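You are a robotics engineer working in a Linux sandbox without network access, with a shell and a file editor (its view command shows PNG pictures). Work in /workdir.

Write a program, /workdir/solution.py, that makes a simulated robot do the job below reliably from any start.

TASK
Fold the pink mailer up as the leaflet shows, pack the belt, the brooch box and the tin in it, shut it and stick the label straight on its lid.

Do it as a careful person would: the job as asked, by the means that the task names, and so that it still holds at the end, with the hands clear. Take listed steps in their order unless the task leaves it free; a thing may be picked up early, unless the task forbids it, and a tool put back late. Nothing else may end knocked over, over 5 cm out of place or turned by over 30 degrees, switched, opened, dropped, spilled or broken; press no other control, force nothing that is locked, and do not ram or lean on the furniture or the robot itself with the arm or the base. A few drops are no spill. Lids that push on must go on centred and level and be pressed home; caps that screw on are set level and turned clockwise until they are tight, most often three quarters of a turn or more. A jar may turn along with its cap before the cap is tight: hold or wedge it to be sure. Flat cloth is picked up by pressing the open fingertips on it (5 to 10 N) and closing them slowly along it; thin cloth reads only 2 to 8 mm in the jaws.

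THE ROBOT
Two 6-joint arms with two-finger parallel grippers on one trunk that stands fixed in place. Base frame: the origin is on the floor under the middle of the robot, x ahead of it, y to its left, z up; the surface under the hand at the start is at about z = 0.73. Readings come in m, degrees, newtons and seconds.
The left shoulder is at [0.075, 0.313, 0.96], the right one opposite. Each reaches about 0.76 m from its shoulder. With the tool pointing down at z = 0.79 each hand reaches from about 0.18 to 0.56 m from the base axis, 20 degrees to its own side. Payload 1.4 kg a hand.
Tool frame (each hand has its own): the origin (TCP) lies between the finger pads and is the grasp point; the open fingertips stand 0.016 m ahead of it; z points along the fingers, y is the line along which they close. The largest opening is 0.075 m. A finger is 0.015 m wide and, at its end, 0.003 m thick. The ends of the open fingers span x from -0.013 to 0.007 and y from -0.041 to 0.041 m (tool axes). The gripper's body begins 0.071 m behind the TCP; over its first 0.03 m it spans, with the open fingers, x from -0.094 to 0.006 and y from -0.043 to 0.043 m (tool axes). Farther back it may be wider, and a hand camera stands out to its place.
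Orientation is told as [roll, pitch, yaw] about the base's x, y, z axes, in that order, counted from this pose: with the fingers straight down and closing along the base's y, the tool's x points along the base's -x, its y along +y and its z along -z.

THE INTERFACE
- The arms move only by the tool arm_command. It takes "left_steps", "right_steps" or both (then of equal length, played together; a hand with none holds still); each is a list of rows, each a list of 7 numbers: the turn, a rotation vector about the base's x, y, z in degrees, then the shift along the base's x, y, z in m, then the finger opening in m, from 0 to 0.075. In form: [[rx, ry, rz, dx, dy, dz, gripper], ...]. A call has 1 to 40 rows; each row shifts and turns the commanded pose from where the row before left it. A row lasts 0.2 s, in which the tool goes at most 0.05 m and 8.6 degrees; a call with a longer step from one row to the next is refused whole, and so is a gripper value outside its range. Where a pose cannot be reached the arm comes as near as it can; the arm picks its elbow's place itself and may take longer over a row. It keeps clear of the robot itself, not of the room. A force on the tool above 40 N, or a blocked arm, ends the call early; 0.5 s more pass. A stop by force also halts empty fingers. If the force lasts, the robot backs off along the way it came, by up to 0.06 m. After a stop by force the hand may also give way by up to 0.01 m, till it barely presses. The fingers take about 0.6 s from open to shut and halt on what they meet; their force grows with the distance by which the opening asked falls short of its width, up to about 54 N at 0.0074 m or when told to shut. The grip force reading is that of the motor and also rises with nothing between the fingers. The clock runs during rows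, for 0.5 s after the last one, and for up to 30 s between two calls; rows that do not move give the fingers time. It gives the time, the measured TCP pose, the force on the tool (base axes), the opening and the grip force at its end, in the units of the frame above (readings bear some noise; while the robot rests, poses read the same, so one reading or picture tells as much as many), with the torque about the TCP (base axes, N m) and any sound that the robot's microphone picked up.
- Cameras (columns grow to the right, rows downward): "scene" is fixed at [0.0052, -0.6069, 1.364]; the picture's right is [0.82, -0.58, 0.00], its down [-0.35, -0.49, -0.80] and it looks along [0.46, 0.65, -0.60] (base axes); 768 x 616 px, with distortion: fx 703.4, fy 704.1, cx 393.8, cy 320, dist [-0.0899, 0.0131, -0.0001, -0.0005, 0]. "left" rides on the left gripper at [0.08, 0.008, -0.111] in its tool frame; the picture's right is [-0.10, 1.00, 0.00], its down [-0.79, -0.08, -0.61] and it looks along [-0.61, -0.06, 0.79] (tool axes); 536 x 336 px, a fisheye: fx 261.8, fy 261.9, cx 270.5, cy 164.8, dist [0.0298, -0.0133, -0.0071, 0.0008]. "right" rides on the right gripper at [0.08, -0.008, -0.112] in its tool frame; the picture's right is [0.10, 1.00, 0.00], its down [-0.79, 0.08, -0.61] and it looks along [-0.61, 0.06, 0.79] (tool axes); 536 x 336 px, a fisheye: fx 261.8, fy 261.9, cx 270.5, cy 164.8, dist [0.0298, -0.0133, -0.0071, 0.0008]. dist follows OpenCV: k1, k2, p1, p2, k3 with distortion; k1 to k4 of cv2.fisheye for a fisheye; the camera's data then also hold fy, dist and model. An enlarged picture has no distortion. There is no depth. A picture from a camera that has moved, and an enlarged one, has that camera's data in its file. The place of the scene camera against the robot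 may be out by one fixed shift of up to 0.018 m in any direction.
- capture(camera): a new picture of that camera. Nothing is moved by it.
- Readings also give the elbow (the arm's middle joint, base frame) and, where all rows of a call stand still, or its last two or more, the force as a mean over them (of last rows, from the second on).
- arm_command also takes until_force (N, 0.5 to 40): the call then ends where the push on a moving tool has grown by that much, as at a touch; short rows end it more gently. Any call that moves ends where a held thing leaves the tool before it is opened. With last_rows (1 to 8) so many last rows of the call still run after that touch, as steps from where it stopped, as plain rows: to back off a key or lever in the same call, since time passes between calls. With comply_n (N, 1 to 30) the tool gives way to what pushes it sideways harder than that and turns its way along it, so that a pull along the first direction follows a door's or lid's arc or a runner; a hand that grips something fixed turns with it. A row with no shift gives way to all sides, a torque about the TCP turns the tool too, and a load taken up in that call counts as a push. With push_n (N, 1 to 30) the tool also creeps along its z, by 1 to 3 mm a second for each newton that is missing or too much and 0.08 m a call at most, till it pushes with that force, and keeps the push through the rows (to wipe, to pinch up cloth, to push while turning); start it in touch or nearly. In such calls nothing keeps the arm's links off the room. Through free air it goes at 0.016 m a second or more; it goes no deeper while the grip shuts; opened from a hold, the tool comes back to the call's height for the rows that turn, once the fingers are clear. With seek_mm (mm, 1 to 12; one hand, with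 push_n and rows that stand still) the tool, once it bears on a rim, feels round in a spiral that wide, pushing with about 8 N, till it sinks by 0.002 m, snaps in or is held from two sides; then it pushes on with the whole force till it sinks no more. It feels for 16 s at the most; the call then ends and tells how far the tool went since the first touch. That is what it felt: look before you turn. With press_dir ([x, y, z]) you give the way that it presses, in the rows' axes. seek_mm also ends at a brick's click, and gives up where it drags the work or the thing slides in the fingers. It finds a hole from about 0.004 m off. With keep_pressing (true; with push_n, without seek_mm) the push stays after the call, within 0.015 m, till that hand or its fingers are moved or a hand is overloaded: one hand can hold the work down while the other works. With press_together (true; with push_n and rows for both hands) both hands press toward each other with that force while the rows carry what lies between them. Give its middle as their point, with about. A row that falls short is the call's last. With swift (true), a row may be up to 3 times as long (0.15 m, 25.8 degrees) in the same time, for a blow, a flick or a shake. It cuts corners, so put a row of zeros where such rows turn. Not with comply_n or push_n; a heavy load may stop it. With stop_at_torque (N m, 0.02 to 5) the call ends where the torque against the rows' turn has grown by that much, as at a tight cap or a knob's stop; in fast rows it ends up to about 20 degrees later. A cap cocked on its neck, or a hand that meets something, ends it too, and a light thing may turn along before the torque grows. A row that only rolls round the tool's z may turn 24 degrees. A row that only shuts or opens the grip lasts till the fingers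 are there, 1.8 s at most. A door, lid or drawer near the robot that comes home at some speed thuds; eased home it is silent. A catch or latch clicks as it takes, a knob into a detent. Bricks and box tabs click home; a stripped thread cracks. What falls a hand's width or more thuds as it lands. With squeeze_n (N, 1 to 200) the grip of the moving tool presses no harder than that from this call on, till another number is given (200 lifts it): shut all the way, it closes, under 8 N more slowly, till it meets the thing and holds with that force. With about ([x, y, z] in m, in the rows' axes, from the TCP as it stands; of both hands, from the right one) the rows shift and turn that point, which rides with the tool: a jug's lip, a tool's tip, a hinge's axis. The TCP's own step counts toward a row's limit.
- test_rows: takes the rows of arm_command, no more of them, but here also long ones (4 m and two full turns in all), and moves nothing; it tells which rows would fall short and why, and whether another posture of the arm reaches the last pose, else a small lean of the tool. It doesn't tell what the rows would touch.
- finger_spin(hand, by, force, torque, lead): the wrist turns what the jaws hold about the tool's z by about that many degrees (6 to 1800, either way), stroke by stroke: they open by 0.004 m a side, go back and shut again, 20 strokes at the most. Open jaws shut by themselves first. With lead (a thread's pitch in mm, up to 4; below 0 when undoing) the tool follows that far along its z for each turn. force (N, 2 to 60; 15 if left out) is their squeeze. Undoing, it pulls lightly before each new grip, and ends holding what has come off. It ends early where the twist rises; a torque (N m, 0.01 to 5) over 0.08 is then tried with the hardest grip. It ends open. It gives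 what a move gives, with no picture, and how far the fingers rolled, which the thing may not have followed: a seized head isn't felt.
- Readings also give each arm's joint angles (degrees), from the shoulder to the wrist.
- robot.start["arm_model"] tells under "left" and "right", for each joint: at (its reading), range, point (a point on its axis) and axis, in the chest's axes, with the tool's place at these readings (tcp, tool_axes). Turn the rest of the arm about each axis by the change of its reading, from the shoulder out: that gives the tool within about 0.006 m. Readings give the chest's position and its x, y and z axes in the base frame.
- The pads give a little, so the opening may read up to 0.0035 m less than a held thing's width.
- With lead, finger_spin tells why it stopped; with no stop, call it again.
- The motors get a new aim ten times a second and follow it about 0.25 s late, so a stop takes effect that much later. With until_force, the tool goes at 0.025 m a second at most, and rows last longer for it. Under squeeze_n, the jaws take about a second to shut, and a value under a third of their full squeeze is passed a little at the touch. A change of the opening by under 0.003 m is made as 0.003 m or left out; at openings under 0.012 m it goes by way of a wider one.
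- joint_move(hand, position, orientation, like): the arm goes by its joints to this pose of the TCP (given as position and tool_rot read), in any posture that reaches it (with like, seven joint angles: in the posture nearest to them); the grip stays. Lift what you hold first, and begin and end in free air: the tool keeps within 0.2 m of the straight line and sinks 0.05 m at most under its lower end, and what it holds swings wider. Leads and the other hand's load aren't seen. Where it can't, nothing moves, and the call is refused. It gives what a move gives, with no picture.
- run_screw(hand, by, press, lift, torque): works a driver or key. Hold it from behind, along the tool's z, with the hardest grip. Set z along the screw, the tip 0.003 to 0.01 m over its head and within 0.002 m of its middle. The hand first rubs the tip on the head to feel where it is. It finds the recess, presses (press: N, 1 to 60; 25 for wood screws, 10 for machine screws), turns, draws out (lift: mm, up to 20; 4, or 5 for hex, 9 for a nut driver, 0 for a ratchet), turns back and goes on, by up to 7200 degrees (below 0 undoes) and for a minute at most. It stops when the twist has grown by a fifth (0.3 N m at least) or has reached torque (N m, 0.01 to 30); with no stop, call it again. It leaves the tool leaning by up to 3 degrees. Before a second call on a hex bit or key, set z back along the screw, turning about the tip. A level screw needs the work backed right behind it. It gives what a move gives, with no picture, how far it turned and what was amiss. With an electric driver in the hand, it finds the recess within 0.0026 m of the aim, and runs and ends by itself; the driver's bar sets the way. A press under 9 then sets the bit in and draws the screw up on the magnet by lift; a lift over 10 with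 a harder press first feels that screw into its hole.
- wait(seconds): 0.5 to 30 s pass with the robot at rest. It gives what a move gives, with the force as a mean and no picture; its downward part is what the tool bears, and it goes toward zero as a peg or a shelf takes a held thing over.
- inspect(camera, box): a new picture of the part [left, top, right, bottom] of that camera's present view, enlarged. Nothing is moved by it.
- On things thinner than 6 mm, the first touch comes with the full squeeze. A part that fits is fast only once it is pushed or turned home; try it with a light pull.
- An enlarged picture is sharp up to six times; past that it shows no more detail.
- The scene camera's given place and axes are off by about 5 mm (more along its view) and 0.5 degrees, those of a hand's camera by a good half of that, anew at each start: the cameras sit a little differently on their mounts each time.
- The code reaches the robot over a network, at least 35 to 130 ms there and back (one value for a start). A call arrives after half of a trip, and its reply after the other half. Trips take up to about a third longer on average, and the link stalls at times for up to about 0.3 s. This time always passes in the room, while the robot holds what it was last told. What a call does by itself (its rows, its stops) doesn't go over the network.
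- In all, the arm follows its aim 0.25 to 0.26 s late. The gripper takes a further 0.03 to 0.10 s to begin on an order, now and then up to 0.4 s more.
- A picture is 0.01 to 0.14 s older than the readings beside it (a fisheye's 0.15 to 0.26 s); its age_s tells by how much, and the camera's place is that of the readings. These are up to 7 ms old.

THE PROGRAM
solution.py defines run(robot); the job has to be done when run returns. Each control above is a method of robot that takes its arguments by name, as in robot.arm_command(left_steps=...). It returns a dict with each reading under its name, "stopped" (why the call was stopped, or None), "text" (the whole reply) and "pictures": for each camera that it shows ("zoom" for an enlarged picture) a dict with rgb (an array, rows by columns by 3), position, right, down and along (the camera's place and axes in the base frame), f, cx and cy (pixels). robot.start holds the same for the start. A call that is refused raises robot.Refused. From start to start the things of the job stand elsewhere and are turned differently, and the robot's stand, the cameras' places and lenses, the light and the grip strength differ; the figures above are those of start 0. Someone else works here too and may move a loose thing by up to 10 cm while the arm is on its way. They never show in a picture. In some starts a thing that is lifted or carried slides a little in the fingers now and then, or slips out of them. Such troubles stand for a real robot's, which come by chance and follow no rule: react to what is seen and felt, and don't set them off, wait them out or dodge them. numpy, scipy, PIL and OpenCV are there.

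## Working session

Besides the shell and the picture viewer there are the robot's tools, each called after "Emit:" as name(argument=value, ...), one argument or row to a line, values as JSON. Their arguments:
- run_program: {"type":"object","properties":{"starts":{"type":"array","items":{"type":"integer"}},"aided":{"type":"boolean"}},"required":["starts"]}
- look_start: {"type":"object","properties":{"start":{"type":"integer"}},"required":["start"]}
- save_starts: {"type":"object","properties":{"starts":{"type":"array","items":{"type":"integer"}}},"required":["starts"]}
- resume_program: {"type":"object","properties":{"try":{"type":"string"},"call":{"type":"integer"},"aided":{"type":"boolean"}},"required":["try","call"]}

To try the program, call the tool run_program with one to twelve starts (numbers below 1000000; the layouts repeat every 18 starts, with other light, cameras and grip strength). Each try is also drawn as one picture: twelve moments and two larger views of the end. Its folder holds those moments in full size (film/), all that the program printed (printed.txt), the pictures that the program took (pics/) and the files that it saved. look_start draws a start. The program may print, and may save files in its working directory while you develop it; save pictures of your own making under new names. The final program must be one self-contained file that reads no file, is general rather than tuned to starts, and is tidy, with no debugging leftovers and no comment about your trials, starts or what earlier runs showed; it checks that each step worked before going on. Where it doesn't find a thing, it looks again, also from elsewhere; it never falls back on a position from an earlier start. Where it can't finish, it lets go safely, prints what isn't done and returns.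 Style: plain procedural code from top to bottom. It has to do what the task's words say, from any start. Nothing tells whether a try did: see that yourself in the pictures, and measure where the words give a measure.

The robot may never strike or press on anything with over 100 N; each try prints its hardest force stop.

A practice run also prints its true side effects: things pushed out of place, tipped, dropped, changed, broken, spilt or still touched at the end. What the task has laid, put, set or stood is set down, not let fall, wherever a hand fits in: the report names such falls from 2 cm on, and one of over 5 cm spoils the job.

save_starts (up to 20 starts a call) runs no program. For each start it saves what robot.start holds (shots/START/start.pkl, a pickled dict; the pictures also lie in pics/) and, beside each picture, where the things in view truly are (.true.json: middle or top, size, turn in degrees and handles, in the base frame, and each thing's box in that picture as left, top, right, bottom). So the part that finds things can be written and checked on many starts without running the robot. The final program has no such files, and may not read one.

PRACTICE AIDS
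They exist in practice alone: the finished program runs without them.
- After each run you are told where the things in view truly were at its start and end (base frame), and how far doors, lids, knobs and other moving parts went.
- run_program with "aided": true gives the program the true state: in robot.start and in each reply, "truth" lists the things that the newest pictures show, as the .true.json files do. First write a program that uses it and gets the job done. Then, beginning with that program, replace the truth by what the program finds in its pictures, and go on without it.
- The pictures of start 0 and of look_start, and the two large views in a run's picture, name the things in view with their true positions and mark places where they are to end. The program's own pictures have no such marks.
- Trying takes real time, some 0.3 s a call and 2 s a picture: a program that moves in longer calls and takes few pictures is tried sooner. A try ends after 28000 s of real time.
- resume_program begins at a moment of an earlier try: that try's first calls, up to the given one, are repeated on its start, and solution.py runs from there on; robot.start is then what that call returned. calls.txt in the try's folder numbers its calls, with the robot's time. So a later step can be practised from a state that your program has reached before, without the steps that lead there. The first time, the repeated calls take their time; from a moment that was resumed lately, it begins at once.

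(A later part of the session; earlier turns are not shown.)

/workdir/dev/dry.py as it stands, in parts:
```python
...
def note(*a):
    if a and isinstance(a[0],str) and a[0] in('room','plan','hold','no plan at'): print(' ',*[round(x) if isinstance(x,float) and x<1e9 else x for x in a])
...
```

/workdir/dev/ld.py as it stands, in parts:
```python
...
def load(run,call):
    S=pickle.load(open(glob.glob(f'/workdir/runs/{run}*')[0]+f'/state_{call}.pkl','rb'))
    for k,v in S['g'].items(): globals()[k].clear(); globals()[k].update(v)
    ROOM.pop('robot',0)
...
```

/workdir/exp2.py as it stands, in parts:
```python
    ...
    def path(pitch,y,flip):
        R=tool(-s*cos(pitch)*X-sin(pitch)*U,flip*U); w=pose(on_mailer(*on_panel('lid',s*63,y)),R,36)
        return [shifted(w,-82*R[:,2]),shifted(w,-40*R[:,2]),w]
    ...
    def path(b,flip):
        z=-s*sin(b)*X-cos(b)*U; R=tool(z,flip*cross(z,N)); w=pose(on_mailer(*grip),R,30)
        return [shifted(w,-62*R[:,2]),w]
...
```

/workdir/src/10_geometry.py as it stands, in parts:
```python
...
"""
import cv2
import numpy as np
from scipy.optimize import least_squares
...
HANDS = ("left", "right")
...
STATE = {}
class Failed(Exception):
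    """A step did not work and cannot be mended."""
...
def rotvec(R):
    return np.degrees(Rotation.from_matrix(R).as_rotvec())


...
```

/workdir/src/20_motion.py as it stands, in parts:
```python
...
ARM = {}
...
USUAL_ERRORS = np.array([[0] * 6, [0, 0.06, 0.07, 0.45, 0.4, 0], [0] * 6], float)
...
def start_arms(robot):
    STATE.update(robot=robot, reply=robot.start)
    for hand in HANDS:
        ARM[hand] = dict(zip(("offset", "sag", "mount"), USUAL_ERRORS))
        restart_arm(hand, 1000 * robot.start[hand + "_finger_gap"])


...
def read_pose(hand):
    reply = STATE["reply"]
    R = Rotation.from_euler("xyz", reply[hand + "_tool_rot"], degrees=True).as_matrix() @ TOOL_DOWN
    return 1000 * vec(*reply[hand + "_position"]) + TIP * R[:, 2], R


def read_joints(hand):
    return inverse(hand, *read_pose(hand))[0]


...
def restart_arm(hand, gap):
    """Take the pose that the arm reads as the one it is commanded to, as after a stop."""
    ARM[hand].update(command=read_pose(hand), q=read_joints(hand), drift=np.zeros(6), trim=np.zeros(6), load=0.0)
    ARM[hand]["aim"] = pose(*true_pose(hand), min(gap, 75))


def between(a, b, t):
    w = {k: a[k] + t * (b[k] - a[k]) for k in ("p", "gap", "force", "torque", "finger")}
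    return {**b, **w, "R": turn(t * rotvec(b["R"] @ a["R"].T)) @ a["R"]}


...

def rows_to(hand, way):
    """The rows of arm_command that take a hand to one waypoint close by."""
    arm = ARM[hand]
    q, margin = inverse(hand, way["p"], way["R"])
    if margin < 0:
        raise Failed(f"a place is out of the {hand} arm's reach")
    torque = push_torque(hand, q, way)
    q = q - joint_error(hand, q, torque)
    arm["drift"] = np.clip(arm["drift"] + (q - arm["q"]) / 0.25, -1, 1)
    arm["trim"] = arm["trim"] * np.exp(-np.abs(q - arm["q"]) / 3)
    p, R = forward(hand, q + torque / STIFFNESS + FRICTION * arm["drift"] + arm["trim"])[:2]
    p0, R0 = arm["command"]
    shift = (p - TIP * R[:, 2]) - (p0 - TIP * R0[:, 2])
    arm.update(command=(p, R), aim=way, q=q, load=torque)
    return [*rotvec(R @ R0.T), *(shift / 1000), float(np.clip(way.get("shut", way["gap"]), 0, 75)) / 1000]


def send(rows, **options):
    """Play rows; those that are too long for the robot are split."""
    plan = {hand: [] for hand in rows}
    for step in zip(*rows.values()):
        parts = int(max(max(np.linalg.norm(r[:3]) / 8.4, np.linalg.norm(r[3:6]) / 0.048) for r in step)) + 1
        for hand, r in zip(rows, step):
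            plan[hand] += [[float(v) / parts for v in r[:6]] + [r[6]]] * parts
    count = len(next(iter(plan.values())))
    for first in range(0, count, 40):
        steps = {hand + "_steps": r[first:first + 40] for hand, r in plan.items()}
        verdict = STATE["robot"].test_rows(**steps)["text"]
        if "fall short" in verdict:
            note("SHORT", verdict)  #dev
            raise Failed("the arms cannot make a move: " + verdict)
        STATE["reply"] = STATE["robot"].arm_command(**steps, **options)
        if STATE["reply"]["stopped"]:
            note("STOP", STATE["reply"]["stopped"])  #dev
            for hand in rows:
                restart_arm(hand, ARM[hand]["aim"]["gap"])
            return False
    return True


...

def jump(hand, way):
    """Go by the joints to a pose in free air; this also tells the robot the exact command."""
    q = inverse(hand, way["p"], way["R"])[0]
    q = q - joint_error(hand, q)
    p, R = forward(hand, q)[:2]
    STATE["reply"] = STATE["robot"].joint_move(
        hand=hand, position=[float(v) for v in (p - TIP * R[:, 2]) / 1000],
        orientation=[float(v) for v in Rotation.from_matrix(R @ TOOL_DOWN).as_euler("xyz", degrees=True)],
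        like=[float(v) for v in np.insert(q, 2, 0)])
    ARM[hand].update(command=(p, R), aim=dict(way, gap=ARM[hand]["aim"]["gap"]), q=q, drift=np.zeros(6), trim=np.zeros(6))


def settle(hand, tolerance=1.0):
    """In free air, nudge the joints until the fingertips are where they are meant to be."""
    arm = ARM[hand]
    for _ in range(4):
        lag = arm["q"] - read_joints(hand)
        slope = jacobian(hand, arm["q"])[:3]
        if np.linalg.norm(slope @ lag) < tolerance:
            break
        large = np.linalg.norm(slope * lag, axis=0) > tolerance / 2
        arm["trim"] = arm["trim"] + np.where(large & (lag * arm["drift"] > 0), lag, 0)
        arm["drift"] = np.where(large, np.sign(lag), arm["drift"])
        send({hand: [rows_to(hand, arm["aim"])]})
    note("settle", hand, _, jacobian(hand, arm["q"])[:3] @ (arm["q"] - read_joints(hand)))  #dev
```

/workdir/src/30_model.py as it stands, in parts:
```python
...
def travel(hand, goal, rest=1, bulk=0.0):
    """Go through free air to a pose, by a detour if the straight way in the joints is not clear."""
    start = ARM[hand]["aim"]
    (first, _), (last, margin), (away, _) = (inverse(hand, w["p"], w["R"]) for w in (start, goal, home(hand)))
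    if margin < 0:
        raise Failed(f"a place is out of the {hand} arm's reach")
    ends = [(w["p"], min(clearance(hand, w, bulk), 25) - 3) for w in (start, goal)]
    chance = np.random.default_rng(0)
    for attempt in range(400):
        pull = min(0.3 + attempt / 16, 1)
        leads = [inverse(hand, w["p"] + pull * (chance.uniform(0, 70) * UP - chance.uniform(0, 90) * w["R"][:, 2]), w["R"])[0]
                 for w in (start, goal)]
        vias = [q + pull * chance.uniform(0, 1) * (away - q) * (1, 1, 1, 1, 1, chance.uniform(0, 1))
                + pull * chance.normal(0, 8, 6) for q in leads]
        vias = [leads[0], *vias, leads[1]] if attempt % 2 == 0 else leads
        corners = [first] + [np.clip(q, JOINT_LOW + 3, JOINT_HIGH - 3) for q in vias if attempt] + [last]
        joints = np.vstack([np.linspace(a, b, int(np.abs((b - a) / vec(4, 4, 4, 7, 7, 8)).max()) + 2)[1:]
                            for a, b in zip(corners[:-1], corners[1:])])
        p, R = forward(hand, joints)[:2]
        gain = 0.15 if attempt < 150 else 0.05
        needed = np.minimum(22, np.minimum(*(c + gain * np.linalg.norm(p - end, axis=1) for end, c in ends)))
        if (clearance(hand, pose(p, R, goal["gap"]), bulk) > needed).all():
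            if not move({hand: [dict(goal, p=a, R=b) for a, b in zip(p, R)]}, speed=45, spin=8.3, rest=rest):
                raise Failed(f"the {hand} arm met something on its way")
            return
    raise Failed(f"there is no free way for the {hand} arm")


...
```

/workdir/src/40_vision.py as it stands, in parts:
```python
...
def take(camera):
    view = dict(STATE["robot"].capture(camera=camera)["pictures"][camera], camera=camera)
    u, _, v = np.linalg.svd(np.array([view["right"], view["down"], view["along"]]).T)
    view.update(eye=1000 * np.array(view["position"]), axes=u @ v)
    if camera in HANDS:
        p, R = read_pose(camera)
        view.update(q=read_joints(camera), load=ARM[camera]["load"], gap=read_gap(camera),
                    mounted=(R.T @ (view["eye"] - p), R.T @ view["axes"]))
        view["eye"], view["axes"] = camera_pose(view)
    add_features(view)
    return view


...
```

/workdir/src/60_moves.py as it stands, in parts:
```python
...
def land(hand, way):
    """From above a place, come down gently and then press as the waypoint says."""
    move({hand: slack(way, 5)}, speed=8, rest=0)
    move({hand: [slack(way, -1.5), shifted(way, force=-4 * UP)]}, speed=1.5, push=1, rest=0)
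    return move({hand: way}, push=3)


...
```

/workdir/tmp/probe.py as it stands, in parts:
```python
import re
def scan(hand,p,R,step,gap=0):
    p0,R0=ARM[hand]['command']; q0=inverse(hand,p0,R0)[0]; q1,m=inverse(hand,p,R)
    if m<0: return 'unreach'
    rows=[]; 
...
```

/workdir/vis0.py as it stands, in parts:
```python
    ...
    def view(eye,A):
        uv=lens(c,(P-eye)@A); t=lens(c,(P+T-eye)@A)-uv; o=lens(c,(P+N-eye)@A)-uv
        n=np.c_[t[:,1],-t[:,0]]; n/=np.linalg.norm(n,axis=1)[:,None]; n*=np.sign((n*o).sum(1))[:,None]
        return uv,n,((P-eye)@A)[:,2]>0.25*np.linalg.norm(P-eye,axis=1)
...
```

```bash
cd /workdir; python3 - <<'E'
import pickle,glob,re,collections
for f in sorted(glob.glob('runs/0[3-6]*/replies.pkl')):
    fh=open(f,'rb'); last=None; show=0
    while True:
        try: t=pickle.load(fh)
        except EOFError: break
        if len(t)!=4: continue
        n,k,kw,r=t
        if k!='arm_command': continue
        if r.get('stopped') and last: print(f[5:8],n,list(kw),r['stopped'][11:50],'| before',last['left_wrist_force'],last['right_wrist_force'],'after',r['left_wrist_force'],r['right_wrist_force'])
        last=r
E
```

```text
041 444 ['left_steps'] row 6 (left hand): the held thing left  | before [-1.9, -0.1, 3.9] [-0.7, -1.8, 1.1] after [1.9, -1.9, 0.7] [-0.8, -0.7, 0.0]
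044 423 ['left_steps'] row 4 (left hand): the force on the too | before [-9.1, 7.4, 31.7] [0.3, -1.1, 0.8] after [-1.0, 1.2, 2.8] [0.6, -0.7, 0.6]
044 426 ['left_steps'] row 19 (left hand): the force on the to | before [-1.0, 1.2, 2.8] [0.6, -0.7, 0.6] after [-0.5, 1.8, 2.2] [0.1, 0.8, 0.2]
044 429 ['left_steps'] row 21 (left hand): the force on the to | before [-0.5, 1.8, 2.2] [0.1, 0.8, 0.2] after [-0.8, 1.9, 2.8] [-1.3, -0.5, 0.4]
044 432 ['left_steps'] row 30 (left hand): the force on the to | before [-0.8, 1.9, 2.8] [-1.3, -0.5, 0.4] after [-0.9, 2.0, 4.6] [-0.5, -1.2, 0.0]
044 444 ['left_steps'] row 5 (left hand): the arm was blocked  | before [2.7, 0.4, 10.7] [-0.1, 0.6, 3.3] after [-0.2, -0.7, 1.4] [-0.1, 0.1, -0.7]
044 478 ['left_steps'] row 13 (left hand): the held thing left | before [2.4, -2.8, -0.8] [-1.1, 1.9, -2.0] after [0.5, -0.2, -0.9] [0.0, 1.0, 1.3]
047 435 ['left_steps'] row 14 (left hand): the held thing left | before [0.9, -0.4, 4.1] [-0.3, -3.6, 14.4] after [0.1, -0.9, -1.1] [0.3, 0.3, -0.2]
047 438 ['left_steps'] row 7 (left hand): the held thing left  | before [0.1, -0.9, -1.1] [0.3, 0.3, -0.2] after [-0.4, -0.2, 0.1] [-0.7, -0.1, 0.5]
047 444 ['left_steps'] row 3 (left hand): the force on the too | before [-10.8, 4.3, 31.5] [0.0, -0.2, 0.4] after [-0.8, 0.6, 0.9] [-0.6, 0.0, -0.2]
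047 447 ['left_steps'] row 10 (left hand): the force on the to | before [-0.8, 0.6, 0.9] [-0.6, 0.0, -0.2] after [-0.7, 0.8, 0.6] [0.4, 0.1, 0.5]
047 450 ['left_steps'] row 10 (left hand): the force on the to | before [-0.7, 0.8, 0.6] [0.4, 0.1, 0.5] after [0.5, 0.9, -0.1] [0.4, -0.7, 0.6]
047 453 ['left_steps'] row 10 (left hand): the force on the to | before [0.5, 0.9, -0.1] [0.4, -0.7, 0.6] after [0.0, 0.7, 0.8] [-0.5, -1.3, 0.4]
048 447 ['left_steps', 'squeeze_n'] row 4 (left hand): the force on the too | before [-9.3, 3.6, 32.1] [-0.8, -2.2, 14.8] after [-1.1, -0.1, 2.0] [0.3, 0.4, 0.9]
048 450 ['left_steps', 'squeeze_n'] row 11 (left hand): the force on the to | before [-1.1, -0.1, 2.0] [0.3, 0.4, 0.9] after [0.6, -0.3, 0.6] [0.2, -0.5, 0.6]
048 453 ['left_steps', 'squeeze_n'] row 12 (left hand): the force on the to | before [0.6, -0.3, 0.6] [0.2, -0.5, 0.6] after [-0.3, 0.0, 0.8] [-0.1, -0.5, 0.3]
056 768 ['right_steps'] row 7 (right hand): the held thing left | before [1.0, 0.0, 0.5] [-0.9, -2.6, 20.1] after [1.3, -0.4, 0.0] [0.1, -1.7, -1.1]
060 819 ['right_steps'] row 5 (right hand): the force on the to | before [-0.1, 0.4, 0.5] [-1.8, -1.5, 10.5] after [0.6, -0.6, -0.2] [0.7, 0.8, -0.1]
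```

```bash
cd /workdir
python3 - <<'E'
s=open('src/10_geometry.py').read()
s=s.replace('import cv2\n','import re\n\nimport cv2\n')
open('src/10_geometry.py','w').write(s)
s=open('src/20_motion.py').read()
s=s.replace('''    STATE.update(robot=robot, reply=robot.start)
    for hand in HANDS:
        ARM[hand] = dict(zip(("offset", "sag", "mount"), USUAL_ERRORS))
''','''    STATE.update(robot=robot, reply=robot.start, heard="")
    for hand in HANDS:
        ARM[hand] = dict(zip(("offset", "sag", "mount"), USUAL_ERRORS), way_out=None)
        (p, R), (eye, camera_axes) = read_pose(hand), given_pose(robot.start["pictures"][hand])
        ARM[hand]["camera"] = (R.T @ (eye - p), R.T @ camera_axes)
''')
s=s.replace('''def read_joints(hand):''','''def given_pose(picture):
    """The place and axes of a camera as its picture tells them."""
    u, _, v = np.linalg.svd(np.array([picture["right"], picture["down"], picture["along"]]).T)
    return 1000 * np.array(picture["position"]), u @ v


def read_joints(hand):''')
s=s.replace('def rows_to(hand, way):\n    """The rows of arm_command that take a hand to one waypoint close by."""','def row_to(hand, way):\n    """The row of arm_command that takes a hand to a waypoint close by."""')
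a=s.index('def send('); b=s.index('def jump(')
s=s[:a]+'''def play(ways, **options):
    """Play as many waypoints, a row each, as fit in one call. Gives how many were passed, and any reason to stop."""
    before = {hand: dict(ARM[hand]) for hand in ways[0]}
    steps, numbers = {hand + "_steps": [] for hand in before}, []
    try:
        for number, way in enumerate(ways):
            if len(numbers) > 35:
                break
            rows = [row_to(hand, way[hand]) for hand in before]
            count = int(max(max(np.linalg.norm(r[:3]) / 8.4, np.linalg.norm(r[3:6]) / 0.048) for r in rows)) + 1
            numbers += [number] * count
            for step, r in zip(steps.values(), rows):
                step += [[float(v) / count for v in r[:6]] + [r[6]]] * count
        verdict = STATE["robot"].test_rows(**steps)["text"]
        if "fall short" in verdict:
            raise Failed("the arms cannot make a move: " + verdict)
    except Failed:
        ARM.update(before)
        raise
    STATE["reply"] = STATE["robot"].arm_command(**steps, **options)
    STATE["heard"] += STATE["reply"].get("heard") or ""
    stop = STATE["reply"]["stopped"]
    row = re.search(r"row (\\d+)", stop or "")
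    return numbers[int(row[1]) - 1] if row else numbers[-1] + 1, stop


def spaced(paths, speed, spin, push):
    """The hands' waypoints for each row, at so many mm, degrees and newtons a row."""
    paths = {hand: [ARM[hand]["aim"]] + (path if isinstance(path, list) else [path]) for hand, path in paths.items()}
    longest = max(map(len, paths.values()))
    paths = {hand: path + path[-1:] * (longest - len(path)) for hand, path in paths.items()}
    ways = []
    for i in range(1, longest):
        count = max(max(np.linalg.norm(path[i]["p"] - path[i - 1]["p"]) / speed,
                        np.linalg.norm(rotvec(path[i]["R"] @ path[i - 1]["R"].T)) / spin,
                        np.linalg.norm(path[i]["force"] - path[i - 1]["force"]) / push,
                        abs(path[i]["gap"] - path[i - 1]["gap"]) / 25) for path in paths.values())
        count = max(1, int(np.ceil(count - 1e-6)))
        ways += [{hand: between(path[i - 1], path[i], (k + 1) / count) for hand, path in paths.items()}
                 for k in range(count)]
    return ways


def move(paths, speed=20.0, spin=6.0, push=4.0, rest=1, patience=2, **options):
    """Lead one hand or both through waypoints. A stop slackens both arms; they go on gently, so many times."""
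    ways = spaced(paths, speed, spin, push)
    ways += ways[-1:] * rest
    while ways:
        passed, stop = play(ways, **options)
        ways = ways[passed:]
        if stop:
            note("STOP", stop[:70])  #dev
            aims = {hand: ARM[hand]["aim"] for hand in HANDS}
            for hand, aim in aims.items():
                restart_arm(hand, aim["gap"])
                ARM[hand]["aim"]["shut"] = aim.get("shut", aim["gap"])
            patience -= 1
            if patience < 0:
                raise Failed("an arm was stopped: " + stop)
            ways = [{**aims, **way} for way in ways]
            ways = spaced(ways[0] if ways else aims, 3, 2, 1.5) + ways[1:]


'''+s[b:]
s=s.replace('send({hand: [rows_to(hand, arm["aim"])]})','move({hand: arm["aim"]}, rest=0)')
s=s.replace('''    arm = ARM[hand]
    for _ in range(4):
        lag''','''    for _ in range(4):
        arm = ARM[hand]
        lag''')
open('src/20_motion.py','w').write(s)
s=open('src/30_model.py').read()
s=s.replace('''            if not move({hand: [dict(goal, p=a, R=b) for a, b in zip(p, R)]}, speed=45, spin=8.3, rest=rest):
                raise Failed(f"the {hand} arm met something on its way")
            return
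''','''            move({hand: [dict(goal, p=a, R=b) for a, b in zip(p, R)]}, speed=45, spin=8.3, rest=rest, patience=0)
            return
''')
open('src/30_model.py','w').write(s)
s=open('src/40_vision.py').read()
s=s.replace('''    u, _, v = np.linalg.svd(np.array([view["right"], view["down"], view["along"]]).T)
    view.update(eye=1000 * np.array(view["position"]), axes=u @ v)
''','''    view["eye"], view["axes"] = given_pose(view)
''')
open('src/40_vision.py','w').write(s)
s=open('src/60_moves.py').read()
s=s.replace("    return move({hand: way}, push=3)","    move({hand: way}, push=3)")
open('src/60_moves.py','w').write(s)
E
grep -n "rows_to\|send(" -r src dev/*.py | head
```

```text
dev/dry.py:18:def send(rows,**o):
dev/dry.py:39:    for h in HANDS: rows_to(h,home(h))
```

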